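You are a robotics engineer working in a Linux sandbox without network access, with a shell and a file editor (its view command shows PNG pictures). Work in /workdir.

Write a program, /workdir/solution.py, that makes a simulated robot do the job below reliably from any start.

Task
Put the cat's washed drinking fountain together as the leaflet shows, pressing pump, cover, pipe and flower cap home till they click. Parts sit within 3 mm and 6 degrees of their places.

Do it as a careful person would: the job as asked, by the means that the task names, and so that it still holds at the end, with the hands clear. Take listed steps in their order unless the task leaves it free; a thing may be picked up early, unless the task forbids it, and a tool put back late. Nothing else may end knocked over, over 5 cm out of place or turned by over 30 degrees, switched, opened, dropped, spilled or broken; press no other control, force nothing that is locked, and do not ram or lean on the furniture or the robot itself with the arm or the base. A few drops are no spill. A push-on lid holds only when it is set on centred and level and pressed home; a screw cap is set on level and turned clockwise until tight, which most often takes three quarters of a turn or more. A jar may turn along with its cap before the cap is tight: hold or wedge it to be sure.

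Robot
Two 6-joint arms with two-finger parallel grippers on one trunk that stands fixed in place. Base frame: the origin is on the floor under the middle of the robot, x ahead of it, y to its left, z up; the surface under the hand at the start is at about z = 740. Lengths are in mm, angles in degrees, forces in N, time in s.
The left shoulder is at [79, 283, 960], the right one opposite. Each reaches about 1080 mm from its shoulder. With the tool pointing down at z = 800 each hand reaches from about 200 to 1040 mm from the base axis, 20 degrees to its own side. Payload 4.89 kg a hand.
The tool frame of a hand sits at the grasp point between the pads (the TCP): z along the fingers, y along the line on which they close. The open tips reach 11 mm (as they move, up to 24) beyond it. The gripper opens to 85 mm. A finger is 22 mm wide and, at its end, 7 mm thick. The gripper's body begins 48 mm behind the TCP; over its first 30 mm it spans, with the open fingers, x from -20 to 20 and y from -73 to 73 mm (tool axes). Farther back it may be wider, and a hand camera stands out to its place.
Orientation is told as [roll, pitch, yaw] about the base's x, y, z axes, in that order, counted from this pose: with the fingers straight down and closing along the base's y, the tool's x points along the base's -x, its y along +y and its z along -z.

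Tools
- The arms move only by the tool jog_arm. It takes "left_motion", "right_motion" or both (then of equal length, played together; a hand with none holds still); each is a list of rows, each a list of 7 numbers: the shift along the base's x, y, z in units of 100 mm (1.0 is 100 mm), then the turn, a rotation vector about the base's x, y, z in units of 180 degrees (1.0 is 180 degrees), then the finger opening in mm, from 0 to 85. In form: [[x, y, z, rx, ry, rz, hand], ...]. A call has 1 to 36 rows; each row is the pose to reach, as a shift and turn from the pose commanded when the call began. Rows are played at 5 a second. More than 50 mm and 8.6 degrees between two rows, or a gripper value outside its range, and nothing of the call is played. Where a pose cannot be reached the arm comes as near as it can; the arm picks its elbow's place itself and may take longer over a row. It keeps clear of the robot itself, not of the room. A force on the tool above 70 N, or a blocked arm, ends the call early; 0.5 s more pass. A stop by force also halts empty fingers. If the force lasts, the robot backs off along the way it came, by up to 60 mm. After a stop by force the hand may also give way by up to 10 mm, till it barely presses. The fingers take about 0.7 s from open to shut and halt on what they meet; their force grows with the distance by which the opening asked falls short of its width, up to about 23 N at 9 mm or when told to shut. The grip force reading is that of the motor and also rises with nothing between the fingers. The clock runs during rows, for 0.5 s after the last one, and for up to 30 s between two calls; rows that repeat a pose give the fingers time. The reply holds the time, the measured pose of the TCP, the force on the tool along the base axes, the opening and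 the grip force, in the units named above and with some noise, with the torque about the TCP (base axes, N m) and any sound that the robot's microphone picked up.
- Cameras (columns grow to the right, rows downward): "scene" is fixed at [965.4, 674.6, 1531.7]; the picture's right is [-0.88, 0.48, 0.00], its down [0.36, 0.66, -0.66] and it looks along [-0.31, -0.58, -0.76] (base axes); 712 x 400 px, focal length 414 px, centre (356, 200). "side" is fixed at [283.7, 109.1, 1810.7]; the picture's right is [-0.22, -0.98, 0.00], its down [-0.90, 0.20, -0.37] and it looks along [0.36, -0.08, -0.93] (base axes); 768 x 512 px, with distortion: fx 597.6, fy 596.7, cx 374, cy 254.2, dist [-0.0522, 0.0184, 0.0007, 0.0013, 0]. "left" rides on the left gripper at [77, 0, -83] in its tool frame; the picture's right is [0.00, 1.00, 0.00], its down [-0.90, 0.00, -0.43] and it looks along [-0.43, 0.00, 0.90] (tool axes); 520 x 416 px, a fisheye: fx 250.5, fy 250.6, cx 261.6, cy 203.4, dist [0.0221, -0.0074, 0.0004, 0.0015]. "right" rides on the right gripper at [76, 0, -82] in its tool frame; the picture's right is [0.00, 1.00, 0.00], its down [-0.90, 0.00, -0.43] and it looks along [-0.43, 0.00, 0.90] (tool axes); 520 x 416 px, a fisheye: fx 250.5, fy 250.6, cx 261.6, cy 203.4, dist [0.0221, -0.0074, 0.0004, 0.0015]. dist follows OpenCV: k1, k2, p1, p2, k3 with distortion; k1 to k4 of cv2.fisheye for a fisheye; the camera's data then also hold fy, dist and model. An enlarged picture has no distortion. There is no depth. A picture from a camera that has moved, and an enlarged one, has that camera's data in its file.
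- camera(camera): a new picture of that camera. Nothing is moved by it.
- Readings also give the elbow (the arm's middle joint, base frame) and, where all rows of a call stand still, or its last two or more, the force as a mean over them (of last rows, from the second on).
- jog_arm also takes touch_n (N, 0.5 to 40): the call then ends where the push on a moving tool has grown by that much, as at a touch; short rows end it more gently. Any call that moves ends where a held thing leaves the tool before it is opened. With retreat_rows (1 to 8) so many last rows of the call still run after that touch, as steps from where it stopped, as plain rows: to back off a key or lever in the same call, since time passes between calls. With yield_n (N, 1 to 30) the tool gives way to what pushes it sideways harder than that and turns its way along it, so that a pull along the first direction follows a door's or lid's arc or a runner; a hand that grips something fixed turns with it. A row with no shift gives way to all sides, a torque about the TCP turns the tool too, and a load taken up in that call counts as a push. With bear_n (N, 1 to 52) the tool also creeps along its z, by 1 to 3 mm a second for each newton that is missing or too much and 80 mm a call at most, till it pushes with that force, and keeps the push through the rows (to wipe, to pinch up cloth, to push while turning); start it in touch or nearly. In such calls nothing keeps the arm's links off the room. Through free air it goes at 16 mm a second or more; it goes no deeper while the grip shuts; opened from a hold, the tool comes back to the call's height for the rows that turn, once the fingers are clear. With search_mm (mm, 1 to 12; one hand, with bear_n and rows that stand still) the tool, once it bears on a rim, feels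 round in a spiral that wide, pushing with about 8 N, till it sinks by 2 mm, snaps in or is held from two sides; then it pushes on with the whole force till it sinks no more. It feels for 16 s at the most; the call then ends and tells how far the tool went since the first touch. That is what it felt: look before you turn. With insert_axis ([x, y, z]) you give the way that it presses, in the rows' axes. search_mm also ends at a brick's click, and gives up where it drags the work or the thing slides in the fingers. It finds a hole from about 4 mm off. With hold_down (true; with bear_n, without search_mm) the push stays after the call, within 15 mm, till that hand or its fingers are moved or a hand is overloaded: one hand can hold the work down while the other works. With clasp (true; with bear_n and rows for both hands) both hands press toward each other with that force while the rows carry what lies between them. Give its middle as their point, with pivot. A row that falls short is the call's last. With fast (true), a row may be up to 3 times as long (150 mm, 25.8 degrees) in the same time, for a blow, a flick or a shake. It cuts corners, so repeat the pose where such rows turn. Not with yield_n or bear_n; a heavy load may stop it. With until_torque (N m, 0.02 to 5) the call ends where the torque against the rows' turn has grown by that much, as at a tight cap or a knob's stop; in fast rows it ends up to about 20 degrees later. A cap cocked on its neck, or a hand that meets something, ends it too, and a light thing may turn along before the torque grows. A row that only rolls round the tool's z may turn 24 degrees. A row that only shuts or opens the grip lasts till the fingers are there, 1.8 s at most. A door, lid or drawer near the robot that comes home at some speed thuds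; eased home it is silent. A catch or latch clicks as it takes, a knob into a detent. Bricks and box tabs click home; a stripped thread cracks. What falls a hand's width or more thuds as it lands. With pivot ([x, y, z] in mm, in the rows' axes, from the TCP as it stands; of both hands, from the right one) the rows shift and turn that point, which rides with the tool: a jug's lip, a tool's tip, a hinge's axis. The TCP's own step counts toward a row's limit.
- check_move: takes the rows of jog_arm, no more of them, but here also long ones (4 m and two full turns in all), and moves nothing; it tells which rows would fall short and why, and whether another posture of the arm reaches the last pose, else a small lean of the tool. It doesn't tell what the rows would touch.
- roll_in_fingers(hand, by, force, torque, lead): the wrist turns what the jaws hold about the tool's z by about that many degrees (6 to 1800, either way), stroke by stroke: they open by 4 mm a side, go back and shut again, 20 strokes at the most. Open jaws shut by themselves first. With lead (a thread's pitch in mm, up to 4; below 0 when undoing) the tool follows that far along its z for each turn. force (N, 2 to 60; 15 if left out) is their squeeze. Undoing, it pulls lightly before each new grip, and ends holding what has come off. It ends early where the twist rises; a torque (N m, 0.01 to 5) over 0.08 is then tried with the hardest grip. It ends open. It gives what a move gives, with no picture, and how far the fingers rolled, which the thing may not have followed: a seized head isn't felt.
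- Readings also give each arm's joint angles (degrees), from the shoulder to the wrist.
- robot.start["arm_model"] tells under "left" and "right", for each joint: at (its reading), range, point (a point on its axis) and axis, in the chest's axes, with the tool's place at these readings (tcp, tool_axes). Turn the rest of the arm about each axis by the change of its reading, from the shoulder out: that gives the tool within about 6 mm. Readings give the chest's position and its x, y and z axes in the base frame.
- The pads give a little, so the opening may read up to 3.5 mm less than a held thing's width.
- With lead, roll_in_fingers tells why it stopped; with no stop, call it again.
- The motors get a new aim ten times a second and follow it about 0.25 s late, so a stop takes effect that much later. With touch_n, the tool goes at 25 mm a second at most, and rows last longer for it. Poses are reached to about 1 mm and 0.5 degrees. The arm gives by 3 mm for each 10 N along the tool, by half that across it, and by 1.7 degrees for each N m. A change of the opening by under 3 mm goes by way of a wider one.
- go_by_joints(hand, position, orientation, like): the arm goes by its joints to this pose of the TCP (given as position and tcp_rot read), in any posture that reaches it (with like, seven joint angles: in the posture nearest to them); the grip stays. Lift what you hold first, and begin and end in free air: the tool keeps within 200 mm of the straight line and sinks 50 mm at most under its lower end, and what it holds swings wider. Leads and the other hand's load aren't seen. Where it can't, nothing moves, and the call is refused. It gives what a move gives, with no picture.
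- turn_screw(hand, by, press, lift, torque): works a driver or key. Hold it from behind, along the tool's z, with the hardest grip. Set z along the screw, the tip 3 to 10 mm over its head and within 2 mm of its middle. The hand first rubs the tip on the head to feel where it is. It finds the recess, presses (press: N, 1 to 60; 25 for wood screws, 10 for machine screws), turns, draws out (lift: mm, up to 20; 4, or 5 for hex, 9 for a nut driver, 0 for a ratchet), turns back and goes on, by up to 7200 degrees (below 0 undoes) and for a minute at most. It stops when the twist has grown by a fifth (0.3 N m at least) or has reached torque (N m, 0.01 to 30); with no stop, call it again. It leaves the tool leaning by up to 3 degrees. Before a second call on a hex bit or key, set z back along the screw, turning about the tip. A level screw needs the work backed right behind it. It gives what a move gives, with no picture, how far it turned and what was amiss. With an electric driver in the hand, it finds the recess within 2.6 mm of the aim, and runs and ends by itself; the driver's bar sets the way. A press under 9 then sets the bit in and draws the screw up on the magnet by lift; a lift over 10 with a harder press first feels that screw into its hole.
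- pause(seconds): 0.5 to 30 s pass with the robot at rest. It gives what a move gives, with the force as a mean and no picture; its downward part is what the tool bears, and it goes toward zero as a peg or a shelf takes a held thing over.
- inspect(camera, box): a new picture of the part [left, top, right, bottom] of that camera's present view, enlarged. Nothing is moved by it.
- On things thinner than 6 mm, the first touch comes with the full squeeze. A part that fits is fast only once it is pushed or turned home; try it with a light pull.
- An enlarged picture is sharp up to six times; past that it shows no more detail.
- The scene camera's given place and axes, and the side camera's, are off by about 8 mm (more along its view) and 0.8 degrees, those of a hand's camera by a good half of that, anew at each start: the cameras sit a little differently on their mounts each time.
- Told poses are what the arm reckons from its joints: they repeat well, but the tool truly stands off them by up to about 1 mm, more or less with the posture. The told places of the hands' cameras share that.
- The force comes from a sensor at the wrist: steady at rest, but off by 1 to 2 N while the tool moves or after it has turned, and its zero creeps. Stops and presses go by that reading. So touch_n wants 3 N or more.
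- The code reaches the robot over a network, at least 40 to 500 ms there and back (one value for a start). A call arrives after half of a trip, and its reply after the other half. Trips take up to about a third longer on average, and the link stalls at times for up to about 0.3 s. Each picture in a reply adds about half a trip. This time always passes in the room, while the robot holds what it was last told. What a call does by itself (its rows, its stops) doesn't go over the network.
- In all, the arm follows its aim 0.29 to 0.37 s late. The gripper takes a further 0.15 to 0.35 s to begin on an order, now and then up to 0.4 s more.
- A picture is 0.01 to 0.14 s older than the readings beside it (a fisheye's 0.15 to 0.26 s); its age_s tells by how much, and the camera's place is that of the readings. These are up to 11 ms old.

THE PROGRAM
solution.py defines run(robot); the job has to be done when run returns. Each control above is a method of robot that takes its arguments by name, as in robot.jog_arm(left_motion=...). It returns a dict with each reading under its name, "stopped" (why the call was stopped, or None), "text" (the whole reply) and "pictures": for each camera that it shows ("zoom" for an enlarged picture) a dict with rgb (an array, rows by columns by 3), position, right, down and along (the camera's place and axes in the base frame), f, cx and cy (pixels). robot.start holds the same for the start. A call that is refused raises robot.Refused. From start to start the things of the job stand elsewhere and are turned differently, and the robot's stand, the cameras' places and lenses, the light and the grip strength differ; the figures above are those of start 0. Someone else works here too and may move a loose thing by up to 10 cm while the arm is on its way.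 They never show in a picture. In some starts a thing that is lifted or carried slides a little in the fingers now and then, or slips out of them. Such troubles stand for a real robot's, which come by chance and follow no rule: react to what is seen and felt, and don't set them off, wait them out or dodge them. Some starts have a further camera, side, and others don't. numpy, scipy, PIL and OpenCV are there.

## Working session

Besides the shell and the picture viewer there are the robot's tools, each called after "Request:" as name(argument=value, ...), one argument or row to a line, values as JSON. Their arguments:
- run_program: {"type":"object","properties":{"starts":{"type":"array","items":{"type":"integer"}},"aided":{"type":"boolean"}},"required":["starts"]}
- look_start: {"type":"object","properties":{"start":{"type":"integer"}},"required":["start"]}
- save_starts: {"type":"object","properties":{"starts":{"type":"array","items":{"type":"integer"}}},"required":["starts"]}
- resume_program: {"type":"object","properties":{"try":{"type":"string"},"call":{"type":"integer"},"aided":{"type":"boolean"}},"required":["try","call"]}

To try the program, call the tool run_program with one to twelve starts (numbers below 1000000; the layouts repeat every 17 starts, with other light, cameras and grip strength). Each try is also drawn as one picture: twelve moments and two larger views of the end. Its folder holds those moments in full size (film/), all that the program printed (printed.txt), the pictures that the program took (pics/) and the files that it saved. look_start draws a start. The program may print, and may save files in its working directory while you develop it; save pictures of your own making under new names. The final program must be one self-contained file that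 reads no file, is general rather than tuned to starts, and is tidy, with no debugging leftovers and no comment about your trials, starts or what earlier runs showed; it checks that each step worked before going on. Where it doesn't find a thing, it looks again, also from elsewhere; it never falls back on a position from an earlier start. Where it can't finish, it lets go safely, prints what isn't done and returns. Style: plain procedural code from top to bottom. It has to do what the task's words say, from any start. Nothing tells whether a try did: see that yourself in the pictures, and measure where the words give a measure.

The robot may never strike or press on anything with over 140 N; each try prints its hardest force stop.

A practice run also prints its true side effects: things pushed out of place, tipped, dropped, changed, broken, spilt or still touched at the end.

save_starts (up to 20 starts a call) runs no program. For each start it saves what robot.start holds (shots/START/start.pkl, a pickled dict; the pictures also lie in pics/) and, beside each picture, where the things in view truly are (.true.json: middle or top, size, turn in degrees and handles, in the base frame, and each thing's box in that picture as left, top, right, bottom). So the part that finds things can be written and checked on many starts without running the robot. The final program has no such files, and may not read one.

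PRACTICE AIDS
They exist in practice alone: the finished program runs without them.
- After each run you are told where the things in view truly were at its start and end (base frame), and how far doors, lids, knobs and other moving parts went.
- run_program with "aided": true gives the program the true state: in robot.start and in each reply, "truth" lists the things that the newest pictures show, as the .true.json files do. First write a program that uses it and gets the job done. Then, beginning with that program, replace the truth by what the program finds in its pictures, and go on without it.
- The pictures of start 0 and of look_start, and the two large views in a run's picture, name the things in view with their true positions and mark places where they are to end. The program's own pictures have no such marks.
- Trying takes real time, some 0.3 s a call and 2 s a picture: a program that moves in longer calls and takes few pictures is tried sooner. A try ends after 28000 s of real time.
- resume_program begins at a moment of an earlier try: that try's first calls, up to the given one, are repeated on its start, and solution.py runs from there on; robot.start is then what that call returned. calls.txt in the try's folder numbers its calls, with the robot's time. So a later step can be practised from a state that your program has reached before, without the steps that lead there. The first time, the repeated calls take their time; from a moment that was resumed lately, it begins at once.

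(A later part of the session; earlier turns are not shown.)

View /workdir/v/a.png

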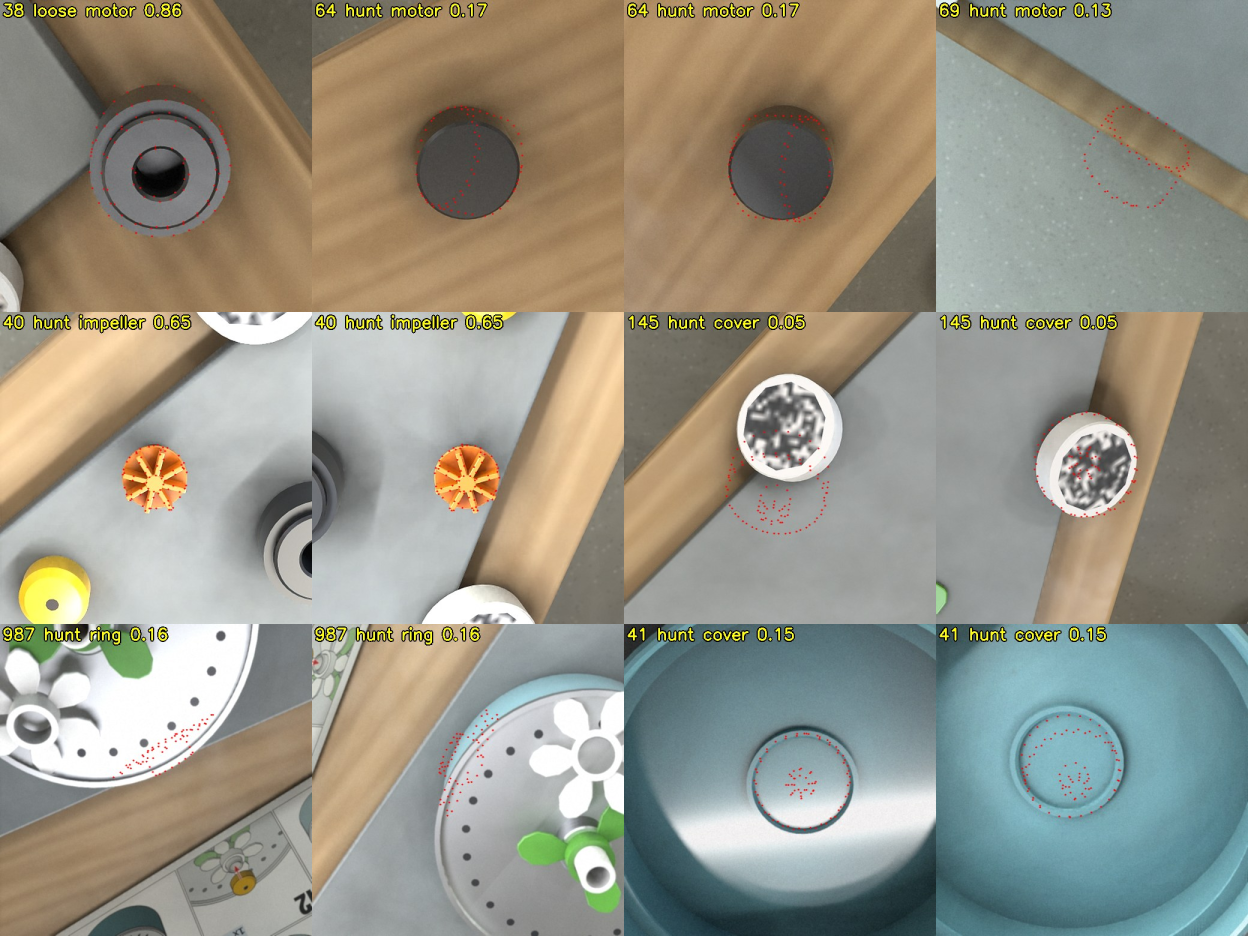

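```bash
cd /workdir/runs; grep -v "truth\|found\|settle" 042_start15/log.txt | sed -n '12,42p' | cut -c1-190; grep "truth pump motor" 042_start15/log.txt | tail -1; echo; awk -F'[][ ]' '$2>=718 && $2<=752' 042_start2/log.txt | grep -v "found" | cut -c1-200; grep "placed collar" 042_start13/log.txt
```

```text
[36 57s] checkpoint survey
[36 57s] cand cover 90 [(0.49, 637.0, -88.0, 786.0, 25), (0.47, 637.0, -90.0, 785.0, 25), (0.46, 637.0, -90.0, 784.0, 25), (0.46, 502.0, -17.0, 767.0, 5), (0.45, 163.0, -282.0, 748.0, 105), 
[41 100s] cand cover 2 [(0.37, 643.0, -83.0, 781.0, 26), (0.36, 645.0, -86.0, 778.0, 18), (0.3, 647.0, -103.0, 809.0, 16), (0.29, 646.0, -105.0, 814.0, 19), (0.29, 643.0, -84.0, 778.0, 13), 
[41 100s] hunt cover [637. -88. 786.] 0.15 [645.76 -86.84 767.22] 14
[45 113s] cand cover 2 [(0.64, 501.0, -17.0, 766.0, 0), (0.63, 501.0, -17.0, 766.0, 0), (0.63, 501.0, -17.0, 766.0, 0), (0.58, 501.0, -17.0, 766.0, 0), (0.58, 501.0, -17.0, 766.0, 0), (0.38,
[45 113s] hunt cover [502. -17. 767.] 0.39 [501.12 -17.07 765.56] 2
[48 124s] SETBACK the right arm fell short of its pose
[48 124s] checkpoint setback
[67 144s] checkpoint survey
[67 144s] cand cover 89 [(0.59, 412.0, -461.0, 756.0, 85), (0.57, 408.0, -474.0, 762.0, 98), (0.57, 414.0, -479.0, 757.0, 98), (0.49, 822.0, 298.0, 804.0, 0), (0.46, 350.0, -162.0, 810.0, 90
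[72 187s] cand cover 2 [(0.46, 405.0, -423.0, 761.0, 78), (0.46, 411.0, -428.0, 763.0, 79), (0.45, 409.0, -427.0, 762.0, 79), (0.45, 405.0, -471.0, 755.0, 108), (0.44, 411.0, -428.0, 762.0, 
[72 187s] hunt cover [ 412. -461.  756.] 0.1 [ 405.97 -423.36  761.33] 79
[77 201s] cand cover 2 [(0.37, 816.0, 313.0, 716.0, 97), (0.32, 842.0, 314.0, 785.0, 24), (0.28, 840.0, 289.0, 715.0, 97), (0.27, 841.0, 277.0, 738.0, 83), (0.26, 844.0, 313.0, 783.0, 36), (
[77 201s] hunt cover [822. 298. 804.] 0.09 [844.95 293.02 734.19] 90
[82 216s] cand cover 2 [(0.29, 357.0, -161.0, 830.0, 90), (0.26, 329.0, -169.0, 870.0, 108), (0.24, 365.0, -148.0, 812.0, 89), (0.24, 337.0, -144.0, 822.0, 72), (0.23, 367.0, -157.0, 813.0, 
[82 216s] hunt cover [ 350. -162.  810.] 0.13 [ 349.17 -144.3   833.35] 98
[86 229s] cand cover 2 [(0.44, 248.0, -245.0, 810.0, 3), (0.4, 268.0, -267.0, 789.0, 98), (0.39, 273.0, -286.0, 794.0, 84), (0.37, 259.0, -273.0, 793.0, 82), (0.29, 248.0, -247.0, 805.0, 33)
[86 229s] hunt cover [ 247. -248.  807.] 0.13 [ 224.15 -252.26  814.48] 86
[86 229s] plan motor right 8.8 lean 1 pitch 0 53.9
[88 235s] loose motor 0.77 [694.33 123.16 751.96] 0.0
[90 238s] loose motor 0.75 [694.01 123.54 752.  ] 0.1
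[93 245s] gripped motor 40.0 25.9 miss [ 0.01  0.27 -0.14]
[96 248s] held motor 0.74 [ 0.64  0.23 30.4 ] moved [0.45 0.61 0.31] [ 0.11 -0.18 -0.  ]
[98 248s] DROP motor carry [692.  29. 839.] None
[98 253s]    jog {} F [-0.4, 0.2, -0.1] w 0.0 z 869.3 {'stopped': 'the held thing left the tool'}
[98 253s] SETBACK the right arm was stopped: the held thing left the tool
[98 253s] checkpoint setback
[117 272s] checkpoint survey
[117 272s] plan motor left 8.5 lean 0 pitch 0 53.9
[119 296s] loose motor 0.8 [692.95 104.01 752.66] 0.0
[121 299s] loose motor 0.8 [692.97 103.98 752.1 ] 0.1
[500 1354s]   truth pump motor [658.0, -55.0, 773.0] [757.0, 790.0] tilt 171 yaw 61.0 bowl [648.0, -90.0, 788.0]

[718 1073s] settle [-0.13  0.42 -0.  ] [-0.12  0.41] [0.08 0.04 0.  ]
[719 1074s] settle [-0.43  0.42  0.  ] [-0.42  0.41] [0.08 0.04 0.  ]
[720 1076s] settle [-0.13  0.52 -0.  ] [-0.12  0.51] [0.08 0.04 0.  ]
[721 1078s] settle [0.07 0.42 0.  ] [0.08 0.41] [0.08 0.04 0.  ]
[723 1079s] held cap 0.84 [-0.28 -0.37 25.54] moved [ 0.07  0.02 -0.06] [-0.13  0.1   0.01]
[723 1079s] lined up cap [-0.23 -0.28  5.79] 0.1
[725 1079s] DROP cap line [ 685. -125.  886.] None
[725 1083s]    jog {} F [-1.4, -0.2, 2.3] w 0.0 z 912.7 {'stopped': 'the held thing left the tool', 'heard': 'pop'}
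[725 1083s] SETBACK the right arm was stopped: the held thing left the tool
[725 1083s] checkpoint setback
[725 1083s]   truth pump cover [684.0, -125.0, 794.0] [780.0, 809.0] tilt 2 yaw 107.0 bowl [684.0, -125.0, 788.0]
[725 1083s]   truth riser pipe [685.0, -123.0, 839.0] [796.0, 881.0] tilt 2 yaw -120.0 bowl [684.0, -125.0, 788.0]
[725 1083s]   truth flower cap [686.0, -121.0, 882.0] [873.0, 890.0] tilt 2 yaw -100.0 bowl [684.0, -125.0, 788.0]
[744 1100s] checkpoint survey
[744 1100s]   truth fountain bowl [684.0, -125.0, 788.0] [752.0, 824.0] tilt 0 yaw -135.0 bowl [684.0, -125.0, 788.0]
[744 1100s] cand cap 4 [(0.71, 685.0, -125.0, 881.0, 2), (0.71, 685.0, -125.0, 881.0, 2), (0.7, 684.0, -125.0, 881.0, 2), (0.36, 365.0, 28.0, 749.0, 50), (0.35, 674.0, -129.0, 894.0, 38), (0.33, 358.0
[749 1115s] cand cap 2 [(0.87, 685.0, -125.0, 880.0, 1), (0.87, 685.0, -125.0, 880.0, 1), (0.86, 685.0, -125.0, 880.0, 1), (0.86, 685.0, -125.0, 880.0, 1), (0.86, 685.0, -125.0, 880.0, 1), (0.8, 685.0
[749 1115s] hunt cap [ 685. -125.  881.] 0.78 [ 685.27 -124.63  880.05] 1
[749 1115s] SETBACK there is no way to grip the ring
[749 1115s] checkpoint setback
[749 1115s]   truth flower cap [684.0, -125.0, 881.0] [873.0, 889.0] tilt 0 yaw -100.0 bowl [684.0, -125.0, 788.0]
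[584 1123s] placed collar 0.57 [-0.55  0.57 -0.54] 0.1 -4.6
[586 1126s] placed collar 0.67 [-0.62  0.44 -0.35] 0.2 -4.6
[588 1131s] placed collar 0.64 [-0.25  0.79 -0.01] 0.4 -4.6
[625 1198s] placed collar 0.63 [-0.58 -0.09 -0.57] 0.3 -0.8
```

```bash
cd /workdir/runs; grep -h "\] run \(lid\|tray\)" 042*/log.txt | cut -c1-560; grep -h "nudge\|pop" 042*/log.txt | cut -c1-100; grep "hunt" 042_start{2,5,11,13}/log.txt | awk '{print}' | head -24 | cut -c1-130
```

```text
[407 656s] run tray -0.2/0.3/0.1@-0.1,0.2 0.0/0.0/-0.3@-0.1,0.2 0.1/-0.0/-0.4@-0.1,0.2 0.3/0.2/0.0@-0.3,0.1 -0.4/0.6/0.3@-0.1,0.2 0.0/0.6/-0.1@-0.0,0.1 -0.1/0.4/-0.1@0.0,0.2 0.0/0.8/-0.3@-0.1,0.2 0.2/0.1/-0.0@0.0,0.2 0.1/0.5/0.3@-0.2,0.1 0.2/0.3/0.1@0.1,0.3 0.3/0.3/-0.1@0.1,0.0 -0.1/0.3/-0.4@0.0,0.0 -0.8/0.2/-0.4@0.0,0.2 -0.3/0.2/-0.2@-0.1,0.4 -0.4/0.2/-0.1@0.2,0.4 -0.8/0.7/-0.1@0.1,0.2 -0.3/0.0/-0.2@0.1,0.2 0.2/0.2/-0.2@0.1,0.4 -0.2/0.3/0.6@-0.2,0.5 -0.2/0.3/-0.2@0.1,0.1 -0.2/0.3/-0.1@0.2,0.2 -0.0/0.3/-0.0@0.3,0.1 
[644 1024s] run lid -0.1/-0.1/-0.2@0.1,-0.2 0.1/-0.2/-0.3@-0.1,-0.1 0.1/-0.1/-0.2@0.3,-0.1 -0.0/0.2/-0.2@0.3,-0.2 -0.2/0.1/0.0@0.2,-0.2 0.1/0.4/0.2@0.2,-0.2 -0.1/0.1/0.2@0.3,-0.1 0.2/0.5/-0.3@0.3,-0.2 0.2/0.2/-0.3@0.4,-0.0 0.4/0.2/0.2@0.5,-0.3 0.2/0.2/-0.2@0.4,-0.2 0.1/-0.0/0.1@0.5,-0.3 0.3/0.3/-0.1@0.4,-0.2 -0.3/0.1/0.2@0.5,-0.2 0.5/-0.3/0.2@0.4,-0.4 -0.2/-0.2/-0.4@0.8,-0.4 0.2/0.3/-0.1@0.9,-0.3 -0.3/0.3/0.1@0.6,-0.2 -0.4/0.4/0.1@0.6,-0.4 
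[368 720s] run tray 0.0/0.0/-0.1@-0.3,-0.1 0.0/0.1/0.0@-0.1,0.1 0.1/0.1/0.0@0.0,0.0 0.2/-0.0/-0.1@0.3,-0.3 0.2/0.4/0.2@0.1,-0.1 0.1/0.3/0.2@0.3,-0.3 0.1/0.4/0.3@0.1,-0.4 0.0/0.4/0.3@0.3,-0.1 0.0/0.2/0.2@0.3,0.0 -0.1/0.2/0.3@0.3,-0.3 0.1/0.0/0.1@0.4,-0.3 0.1/0.2/0.3@0.1,-0.3 -0.1/0.1/0.5@0.4,-0.3 -0.0/0.1/0.3@0.3,-0.5 0.3/-0.1/0.1@0.3,-0.4 0.4/0.1/0.2@0.3,-0.5 0.2/0.1/0.0@0.2,-0.4 -0.1/0.1/0.1@0.3,-0.5 -0.1/0.2/0.1@0.3,-0.4 0.0/0.2/0.3@0.1,-0.4 0.1/0.1/0.3@0.2,-0.5 0.2/0.1/0.2@0.3,-0.5 -0.0/0.1/0.4@0.2,-0.4 
[549 1058s] run lid 0.0/0.0/-0.1@0.0,0.0 -0.1/-0.0/0.0@0.0,0.0 -0.1/0.1/0.2@0.1,-0.1 0.1/0.4/0.1@0.1,-0.3 -0.0/0.3/0.2@0.4,-0.2 -0.0/0.0/-0.1@0.4,-0.3 0.1/-0.1/-0.3@0.3,-0.2 0.2/0.0/-0.3@0.2,-0.1 0.1/0.1/0.2@0.4,-0.2 0.2/-0.0/0.0@0.6,-0.2 0.5/0.0/0.2@0.4,-0.2 0.6/-0.1/0.2@0.1,-0.1 0.2/0.1/0.1@0.2,0.1 0.2/0.3/0.3@0.3,-0.4 0.3/0.2/0.2@0.5,-0.4 0.4/0.0/0.3@0.6,-0.2 0.1/0.2/-0.1@0.6,-0.1 -0.1/0.1/-0.1@0.5,-0.1 -0.2/0.3/0.2@0.8,-0.1 
[398 608s] run tray 0.1/-0.0/0.0@0.1,-0.0 0.1/-0.1/0.1@0.1,-0.0 -0.1/-0.1/0.1@0.3,-0.1 0.2/0.1/0.1@0.2,-0.2 0.0/0.1/0.1@0.2,-0.2 -0.0/0.0/-0.1@0.2,0.0 -0.3/0.2/0.0@0.2,-0.2 -0.3/-0.1/-0.0@0.4,0.0 -0.2/0.0/-0.1@0.3,-0.3 -0.1/-0.1/0.2@0.3,-0.1 0.2/0.1/0.0@0.2,-0.3 0.0/0.1/-0.3@0.3,-0.1 0.0/0.1/-0.2@0.2,-0.3 -0.1/0.1/0.0@0.6,-0.4 0.1/-0.1/-0.1@0.3,-0.1 0.2/0.0/-0.1@0.4,-0.2 0.1/-0.1/0.0@0.3,-0.4 -0.2/-0.2/-0.1@0.6,-0.2 -0.1/0.1/-0.3@0.4,-0.3 0.1/0.3/-0.3@0.3,-0.3 0.2/0.2/-0.2@0.4,-0.3 0.1/0.3/0.1@0.5,-0.5 0.1/0.0/-0.2@0.5,-0.4 
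[606 915s] run lid -0.1/-0.1/0.0@-0.2,0.0 -0.0/0.0/-0.1@-0.1,0.2 0.2/0.1/0.0@-0.1,-0.1 0.1/0.2/0.0@-0.2,0.0 0.0/0.3/0.2@-0.2,-0.0 -0.0/0.2/0.4@-0.2,0.0 -0.1/0.2/0.3@-0.3,0.2 0.2/0.3/0.1@-0.3,0.1 0.2/-0.0/0.3@-0.2,0.1 0.2/0.3/-0.1@-0.3,0.2 -0.2/0.0/0.1@-0.4,0.2 -0.1/0.1/0.2@-0.3,-0.0 0.0/0.2/0.3@-0.5,0.2 0.2/0.0/0.0@-0.4,0.0 0.3/0.1/0.1@-0.3,0.1 -0.1/0.1/0.1@-0.4,0.1 -0.1/0.1/0.3@-0.4,0.1 0.1/0.0/0.4@-0.3,0.2 0.2/0.1/0.3@-0.5,0.2 
[365 582s] run tray -0.2/0.3/0.2@0.0,0.0 0.0/0.0/0.1@0.1,0.2 -0.3/0.2/-0.2@0.0,0.1 0.2/-0.2/-0.1@0.0,0.2 0.5/-0.4/-0.1@0.3,0.1 -0.1/-0.2/-0.3@0.2,0.3 -0.1/0.5/-0.4@0.4,0.3 0.2/-0.0/-0.1@0.5,0.2 0.7/0.2/-0.1@0.0,0.1 0.5/0.0/0.1@0.3,0.5 0.1/-0.4/-0.3@0.3,0.1 0.1/-0.5/-0.5@0.3,0.3 -0.1/-0.0/-0.4@0.3,0.4 0.4/-0.5/-0.5@0.2,0.3 -0.2/-0.2/-0.4@0.2,0.2 0.0/-0.0/-0.4@0.4,0.4 0.5/-0.3/-0.1@0.2,0.4 -0.3/-0.3/0.0@0.1,0.5 -0.0/-0.5/-0.5@0.3,0.5 0.0/-0.6/0.4@0.3,0.4 -0.1/-0.6/0.0@0.2,0.6 -0.3/-0.3/-0.2@0.2,0.5 -0.1/-0.4/0.1@0.4,0.3 
[557 888s] run lid -0.1/-0.1/-0.1@0.1,-0.0 0.1/0.1/-0.6@-0.1,0.0 0.1/0.1/-0.3@-0.2,-0.2 0.4/0.3/-0.4@0.1,-0.2 0.4/-0.1/-0.1@0.1,-0.3 -0.1/0.7/-0.3@0.2,-0.0 0.3/0.2/-0.3@0.1,-0.1 -0.1/-0.4/-0.7@0.2,-0.1 0.3/-0.3/-0.5@0.3,-0.3 0.3/0.3/-1.2@0.3,-0.1 -0.2/0.1/-0.5@0.2,-0.1 0.1/-0.4/-0.6@0.3,-0.2 -0.0/0.1/-0.2@0.2,-0.4 -0.5/0.2/0.1@0.5,-0.2 0.6/0.1/-0.1@0.3,-0.2 0.2/0.8/-0.4@0.4,0.0 -0.3/-0.3/-0.2@0.4,-0.1 0.1/0.1/0.1@0.6,-0.3 0.3/-0.4/-0.4@0.4,-0.1 
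[725 1083s]    jog {} F [-1.4, -0.2, 2.3] w 0.0 z 912.7 {'stopped': 'the held thing left the tool', 
042_start2/log.txt:[749 1115s] hunt cap [ 685. -125.  881.] 0.78 [ 685.27 -124.63  880.05] 1
042_start5/log.txt:[660 1046s] hunt cap [ 659. -178.  832.] 0.14 [ 658.3  -178.53  834.17] 0
042_start5/log.txt:[684 1082s] hunt cap [ 658. -179.  833.] 0.43 [ 657.89 -178.28  834.39] 1
042_start11/log.txt:[447 730s] hunt pod [761.  12. 819.] 0.44 [761.3   12.74 817.75] 10
042_start13/log.txt:[103 232s] hunt impeller [696. -85. 734.] 0.1 [683.47 -85.53 794.96] 107
042_start13/log.txt:[107 245s] hunt impeller [ 668. -149.  747.] 0.34 [ 681.67 -135.16  770.38] 0
042_start13/log.txt:[131 304s] hunt impeller [ 682. -136.  769.] 0.49 [ 681.42 -135.07  771.2 ] 0
042_start13/log.txt:[661 1282s] hunt ring [ 796. -219.  851.] 0.13 [ 835.37 -270.08  781.44] 71
042_start13/log.txt:[665 1296s] hunt ring [ 778. -217.  873.] 0.11 [ 805.07 -224.66  739.65] 75
042_start13/log.txt:[669 1310s] hunt ring [ 811. -273.  790.] 0.13 [ 841.7  -279.63  752.87] 75
042_start13/log.txt:[673 1324s] hunt ring [ 824. -286.  765.] 0.13 [ 840.17 -278.53  761.91] 77
042_start13/log.txt:[697 1386s] hunt ring [ 478. -550.  785.] 0.06 [ 504.38 -540.59  728.12] 39
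042_start13/log.txt:[701 1399s] hunt ring [ 792. -211.  828.] 0.11 [ 759.74 -237.88  827.04] 73
042_start13/log.txt:[705 1413s] hunt ring [ 765. -187.  880.] 0.09 [ 770.42 -229.48  827.66] 74
042_start13/log.txt:[709 1427s] hunt ring [ 757. -246.  823.] 0.14 [ 731.23 -211.98  825.05] 40
042_start13/log.txt:[733 1482s] hunt ring [ 890. -143.  751.] 0.17 [ 905.17 -207.89  715.24] 68
042_start13/log.txt:[737 1496s] hunt ring [ 712. -217.  839.] 0.34 [ 709.7  -214.91  843.44] 19
042_start13/log.txt:[741 1510s] hunt ring [ 779. -219.  835.] 0.08 [ 773.74 -256.59  899.15] 67
042_start13/log.txt:[745 1524s] hunt ring [ 797. -271.  748.] 0.1 [ 782.29 -248.86  786.85] 76
042_start13/log.txt:[769 1580s] hunt ring [ 818. -275.  780.] 0.12 [ 840.28 -279.94  758.37] 75
042_start13/log.txt:[773 1595s] hunt ring [ 883. -176.  785.] 0.17 [ 902.6  -205.17  729.1 ] 71
042_start13/log.txt:[777 1609s] hunt ring [ 864. -248.  749.] 0.14 [ 852.35 -270.71  744.65] 73
042_start13/log.txt:[781 1623s] hunt ring [ 758. -135.  883.] 0.14 [ 785.79 -124.68  843.07] 76
042_start13/log.txt:[805 1680s] hunt ring [ 460. -584.  766.] 0.05 [ 427.81 -593.11  802.08] 63
```

```bash
cd /workdir; ls; wc -l src/*.py; cat tools/build.sh; ls tools runs | head -120
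```

```text
exp
pics
runs
shots
solution.py
src
src_v1
src_v2
src_v3
start0
tools
v
  109 src/1_geometry.py
  162 src/2_shapes.py
  312 src/3_vision.py
  166 src/4_find.py
  277 src/5_motion.py
  192 src/6_plan.py
  522 src/7_work.py
   56 src/base.py
   55 src/collect1.py
   41 src/collect2.py
  104 src/hooks.py
 1996 total
#!/bin/bash
# build.sh [final | path/to/checkpoint.pkl]
cd /workdir
if [ "$1" = final ]; then python tools/final.py; exit; fi
cat src/[1-9]_*.py src/hooks.py > solution.py
if [ -n "$1" ]; then echo "_RESUME = '$(base64 -w0 $1)'" >> solution.py; fi
python -c "import ast;ast.parse(open('/workdir/solution.py').read())"
if [ -n "$DROPS" ]; then echo "_DROPS = $DROPS" >> solution.py; fi
runs:
002_start0
003_start0
004_start2
005_start0
005_start11
005_start13
005_start7
006_start0
006_start15
007_start0
008_start0
008_start15
009_start15
010_start15
011_start15
012_start15
013_start15
014_start15
015_start15
016_start15
017_start15
018_start15
019_start15
020_start15
021_start15
022_start15
023_start15
024_start15
025_start15
026_start15
027_start15
028_start15
029_start1
029_start12
029_start16
029_start3
029_start5
029_start7
030_start15
031_start15
032_start15
032_start5
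033_start15
033_start5
034_start15
035_start15
036_start11
036_start15
036_start3
037_start15
038_start15
039_start15
040_start7
041_start10
041_start14
041_start3
041_start4
041_start6
041_start7
041_start8
041_start9
042_start0
042_start1
042_start11
042_start12
042_start13
042_start15
042_start16
042_start2
042_start5

tools:
build.sh
core.py
exp.sh
lab.py
mont.py
plot.py
show1.py
t1.py
t10.py
t11.py
t12.py
t13.py
t14.py
t15.py
t16.py
t17.py
t18.py
t19.py
t2.py
t20.py
t21.py
t22.py
t23.py
t3.py
t4.py
t5.py
t6.py
t7.py
t8.py
t9.py
```

```bash
cd /workdir; cat src/1_geometry.py src/2_shapes.py
```

```text
"""Puts the cat's drinking fountain together in the order of its leaflet.

Every part is known by its edges. Fitting those edges to enlarged pictures of the hand cameras
gives the pose of a part on the table, in the fingers and in the fountain.
Lengths are in mm, angles in degrees, forces in N; a pose is a 4 x 4 matrix.
"""
import re

import cv2
import numpy as np
from scipy import ndimage
from scipy.spatial.transform import Rotation

HANDS = ("left", "right")
UP = np.array([0.0, 0.0, 1.0])
DOWN_AXES = np.diag([-1.0, 1.0, -1.0])
TABLE_Z = 740.0
TRAVEL_Z = TABLE_Z + 200
BOARD_SIZE = np.array([790.0, 310.0, 12.0])


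# ---------------------------------------------------------------- geometry

def unit(vectors):
    vectors = np.asarray(vectors, float)
    return vectors / np.maximum(np.linalg.norm(vectors, axis=-1, keepdims=True), 1e-12)


def wrap(angle, period=360.0):
    return (angle + period / 2) % period - period / 2


def heading(vector):
    return np.degrees(np.arctan2(vector[1], vector[0]))


def toward(angle):
    return np.array([np.cos(np.radians(angle)), np.sin(np.radians(angle)), 0.0])


def angle_between(a, b):
    return np.degrees(np.arccos(np.clip(unit(a) @ unit(b), -1, 1)))


def turn(vector):
    return cv2.Rodrigues(np.radians(np.asarray(vector, float)))[0]


def turn_vector(axes):
    return Rotation.from_matrix(axes).as_rotvec(degrees=True)


def swing(start, end):
    """The shortest turn that takes one direction into another."""
    side = np.cross(start, end)
    if np.linalg.norm(side) < 1e-9:
        side = np.cross(start, [0.6, 0.8, 0.1])
    return unit(side) * angle_between(start, end)


def frame(position=(0, 0, 0), axes=np.eye(3)):
    pose = np.eye(4)
    pose[:3, :3], pose[:3, 3] = axes, position
    return pose


def inverse(pose):
    return frame(-pose[:3, :3].T @ pose[:3, 3], pose[:3, :3].T)


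def carry(pose, points):
    return np.asarray(points, float) @ pose[:3, :3].T + pose[:3, 3]


def shifted(pose, shift):
    return frame(pose[:3, 3] + shift, pose[:3, :3])


def turned_about(pose, point, vector):
    axes = turn(vector)
    return frame(point - axes @ point, axes) @ pose


def tilt_of(pose):
    return angle_between(pose[:3, 2], UP)


def standing(position, like):
    """An upright pose with the spin of another."""
    return frame(position, turn(swing(like[:3, 2], UP)) @ like[:3, :3])


def spun(pose, step=15, period=360):
    return [pose @ frame(axes=turn([0, 0, spin])) for spin in np.arange(0, period, step)]


def tool_axes(yaw, lean=(0, 0, 0)):
    return turn(lean) @ turn([0, 0, yaw]) @ DOWN_AXES


def yaw_and_lean(tool):
    lean = swing(UP, -tool[:3, 2])
    return heading(-turn(-lean) @ tool[:3, 0]), lean


def grid(xs, ys, z):
    x, y = np.meshgrid(xs, ys)
    return np.stack([x, y, np.full(x.shape, float(z))], -1)


# ---------------------------------------------------------------- the parts

def circle(radius, z, count, centre=(0, 0)):
    """Points and tangents, side by side, round a level circle."""
    a = (np.arange(count) + 0.5) * 2 * np.pi / count
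    return np.column_stack([centre[0] + radius * np.cos(a), centre[1] + radius * np.sin(a),
                            0 * a + z, -np.sin(a), np.cos(a), 0 * a])


def trace(corners, spacing):
    """Points and tangents along a chain of straight lines."""
    rows = []
    for a, b in zip(np.array(corners[:-1], float), np.array(corners[1:], float)):
        count = max(1, round(np.linalg.norm(b - a) / spacing))
        rows += [np.r_[a + (b - a) * (i + 0.5) / count, unit(b - a)] for i in range(count)]
    return np.array(rows)


def all_round(edges, count):
    turns = [turn([0, 0, 360 * i / count]).T for i in range(count)]
    return np.vstack([np.hstack([edges[:, :3] @ t, edges[:, 3:] @ t]) for t in turns])


def blade(half):
    """The outline of a leaf or petal, from one half of it."""
    return trace([(x, y, 2.0) for x, y in half] + [(x, -y, 2.0) for x, y in half[::-1]], 2.0)


def shape(profile, hue=None, marks=np.zeros((0, 6)), period=0, unseen=()):
    """A turned part: (radius, height) corners from below, round the outside and in at the top.

    Marks are edges that aren't round; they repeat every period degrees. A coloured part has
    a hue: the least and greatest angle and the least saturation.
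    """
    profile = np.array(profile, float)
    rings = [circle(r, z, int(np.clip(r * 4, 24, 90)))
             for r, z in dict.fromkeys(map(tuple, profile)) if r > 0 and (r, z) not in unseen]
    edges = np.vstack(rings + [marks])
    walls = [circle(r, z, int(4 + 1.3 * r)) for r, _, z, *_ in trace([(r, 0, z) for r, z in profile], 4.5)]
    return {"profile": profile, "edges": edges, "skin": np.vstack(walls + [edges])[:, :3], "hue": hue,
            "period": period, "radius": np.hypot(edges[:, 0], edges[:, 1]).max(), "height": profile[:, 1].max()}


POCKET_RADIUS = 45.8
POCKET_DOTS = [(0, 0)] + [8 * toward(a)[:2] for a in range(0, 360, 60)] \
    + [16 * toward(a)[:2] for a in range(0, 360, 30)]
POCKET = np.vstack([circle(1.75, 3.2, 4, (x, y + POCKET_RADIUS)) for x, y in POCKET_DOTS]
                   + [circle(26.3, 8.0, 30, (0, POCKET_RADIUS))])
VANE = np.vstack([trace([(2.85, 0.76, 25.7), (10.75, 0.76, 25.7), (10.75, -0.76, 25.7), (2.85, -0.76, 25.7)], 1.3),
                  trace([(10.75, 0.76, 19.2), (10.75, 0.76, 25.7)], 2.2),
                  trace([(10.75, -0.76, 19.2), (10.75, -0.76, 25.7)], 2.2)])
LEAF = blade([(12.4, 4.45), (21.75, 9.1), (30.2, 9.95), (37.05, 6), (39.9, 1.05)])
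PETAL = blade([(12.35, 4), (20.35, 7.85), (27.55, 8.5), (33.55, 5.1), (35.95, 1.05)])
HUB = [(10.4, 0), (13, 0), (13, 13.85), (9.5, 13.85), (9.5, 0.9), (10.4, 0)]

SHAPES = {
    "bowl": shape([(0, 0), (83.4, 0), (84.85, 2.2), (84.85, 69.9), (83.45, 72), (81.65, 72), (80.25, 70.1),
                   (80.25, 50.1), (73.75, 50.1), (73.75, 47.5), (80.25, 47.5), (80.25, 6.1), (23.9, 6.1),
                   (23.9, 9.8), (21.6, 9.8), (20.4, 8.0), (20.4, 6.1), (0, 6.1)]),
    "motor": shape([(0, 0), (19, 0), (19.95, 1), (19.95, 22), (16.55, 22), (16.55, 25), (15.55, 26), (8, 26),
                    (7, 25), (7, 8), (0, 8)], unseen=[(7, 8)]),
    "impeller": shape([(0, 0), (6.1, 0), (6.47, 0.4), (6.47, 18.2), (11, 18.2), (11, 19.2), (2.85, 19.2),
                       (2.85, 25.65), (0, 25.65)], (8, 42, 0.56), all_round(VANE, 8), 45, unseen=[(2.85, 19.2)]),
    "cover": shape([(3.4, 14), (17, 14), (17, 0), (19.95, 0), (19.95, 15.1), (19.15, 16), (5.8, 16),
                    (5.8, 25.95), (4.8, 26.95), (3.4, 26.95), (3.4, 14)]),
    "sleeve": shape([(22.35, 0), (28.35, 0), (29.35, 1), (29.35, 29), (28.35, 30), (22.35, 30), (20.85, 28.5),
                     (20.85, 1.4), (22.35, 0)], (205, 245, 0.36)),
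    "pipe": shape([(6.9, 0), (8.2, 0), (9, 0.9), (9, 83.1), (8.2, 84), (6.9, 84), (6.03, 83.1), (6.03, 0.9),
                   (6.9, 0)]),
    "tray": shape([(10.5, 0), (78, 0), (79, 1), (79, 10), (75.8, 10), (75.8, 3), (13.95, 3), (13.95, 18.2),
                   (13.2, 19), (9.63, 19), (9.63, 0.9), (10.5, 0)], None, all_round(POCKET, 3), 120,
                  unseen=[(75.8, 3)]),
    "pod": shape([(0, 0), (22.1, 0), (22.9, 0.8), (22.9, 14.2), (22.1, 15), (18.7, 15), (0, 15)]),
    "lid": shape([(10.5, 0), (79.5, 0), (79.5, 5), (85.7, 5), (85.7, 12.9), (82.5, 12.9), (82.5, 8), (14.95, 8),
                  (14.95, 24.9), (13.95, 25.9), (9.58, 25.9), (9.58, 0.9), (10.5, 0)], None,
                 all_round(circle(2.4, 8.1, 8, (67.6, 0)), 24), 15),
    "collar": shape(HUB, (78, 150, 0.22), all_round(LEAF, 3), 120, unseen=[(13, 0)]),
    "ring": shape(HUB, None, all_round(PETAL, 6), 60, unseen=[(13, 0)]),
    "cap": shape([(0, 9), (9.3, 9), (9.3, 0), (13, 0), (13, 10.95), (10.5, 14), (2.4, 15.6), (0, 15.6)],
                 (40, 68, 0.45)),
    "peg": shape([(0, 0), (5.5, 0), (5.5, 19), (0, 19)]),
}
REVERSIBLE = ("sleeve", "pipe")
KEYED = ("tray", "lid", "collar", "ring")
WEAKEST_FIRST = ("cover", "pipe", "motor", "cap")
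ORDER = ("motor", "impeller", "cover", "sleeve", "pipe", "tray", "pod", "pod", "pod", "lid", "collar", "ring", "cap")


def middle_of(kind, pose):
    return carry(pose, [0, 0, SHAPES[kind]["height"] / 2])


def span_of(kind):
    """The radius of the ball that holds a part."""
    return np.hypot(SHAPES[kind]["radius"], SHAPES[kind]["height"] / 2)


def hidden_by(profile, points, eye):
    """Which points a turned part hides from the eye; all in the part's frame."""
    start, (dr, dz) = profile[:-1], np.diff(profile, axis=0).T
    rays = unit(eye - points)
    rise = np.where(abs(rays[:, 2:]) < 1e-4, 1e-4, rays[:, 2:])
    t0, t1 = (start[:, 1] - points[:, 2:]) / rise, dz / rise
    x0, y0 = points[:, :1] + t0 * rays[:, :1], points[:, 1:2] + t0 * rays[:, 1:2]
    x1, y1 = t1 * rays[:, :1], t1 * rays[:, 1:2]
    a = x1 * x1 + y1 * y1 - dr * dr
    b = x0 * x1 + y0 * y1 - start[:, 0] * dr
    c = x0 * x0 + y0 * y0 - start[:, 0] ** 2
    a = np.where(abs(a) < 1e-9, 1e-9, a)
    real = b * b - a * c > 0
    root = np.sqrt(np.where(real, b * b - a * c, 0))
    hidden = np.zeros(len(points), bool)
    for s in ((-b - root) / a, (-b + root) / a):
        hidden |= (real & (s >= 0) & (s <= 1) & (t0 + s * t1 > 0.3)).any(1)
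    return hidden


def outline(kind, eye, every=1):
    """The edges of a part that show from the eye, with the flanks of its outer walls."""
    profile, edges = SHAPES[kind]["profile"], [SHAPES[kind]["edges"]]
    distance = np.hypot(eye[0], eye[1])
    for (r0, z0), (r1, z1) in zip(profile[:-1], profile[1:]):
        if r0 == r1 and z1 - z0 > 5 and distance > r0 + 1:
            z = np.linspace(z0 + 1, z1 - 1, int(min((z1 - z0) / 1.2, 40)))
            for side in (-1, 1):
                x, y, _ = r0 * toward(heading(eye) + side * np.degrees(np.arccos(r0 / distance)))
                edges.append(np.column_stack([0 * z + x, 0 * z + y, z, 0 * z, 0 * z, 0 * z + 1]))
    edges = np.vstack(edges)[::every]
    return edges[~hidden_by(profile, edges[:, :3], eye)]


# ---------------------------------------------------------------- the hand

def tip_reach(opening):
    """How far the fingertips reach beyond the TCP; they swing on an arc."""
    return np.sqrt(57.15 ** 2 - (opening / 2 - 4.9) ** 2) - 32.6


def hand_boxes(opening):
    """Fingers, knuckles and body as boxes (lowest and highest corner) in the tool frame."""
    tip, half = tip_reach(opening), opening / 2
    right = np.array([[(-11, half, tip - 19), (11, half + 7.5, tip)],
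                      [(-11, half, tip - 38), (11, half + 13, tip - 19)],
                      [(-19.5, half + 3, -60), (19.5, half + 31, tip - 40)]])
    left = right[:, ::-1] * [1, -1, 1]
    left[:, :, [0, 2]] = right[:, :, [0, 2]]
    body = np.array([[(-20, -42, -78), (20, 42, -48)], [(-40, -42, -150), (40, 42, -78)]])
    return np.concatenate([right, left, body])


def hidden_by_hand(opening, points, eye):
    """Which points the hand hides from its own camera; all in the tool frame."""
    rays = points - eye
    rays = np.where(abs(rays) < 1e-6, 1e-6, rays)
    hidden = np.zeros(points.shape[:-1], bool)
    for low, high in hand_boxes(opening):
        a, b = (low - 0.8 - eye) / rays, (high + 0.8 - eye) / rays
        enters, leaves = np.minimum(a, b).max(-1), np.maximum(a, b).min(-1)
        hidden |= (enters < leaves) & (enters > 0) & (enters < 1)
    return hidden
```

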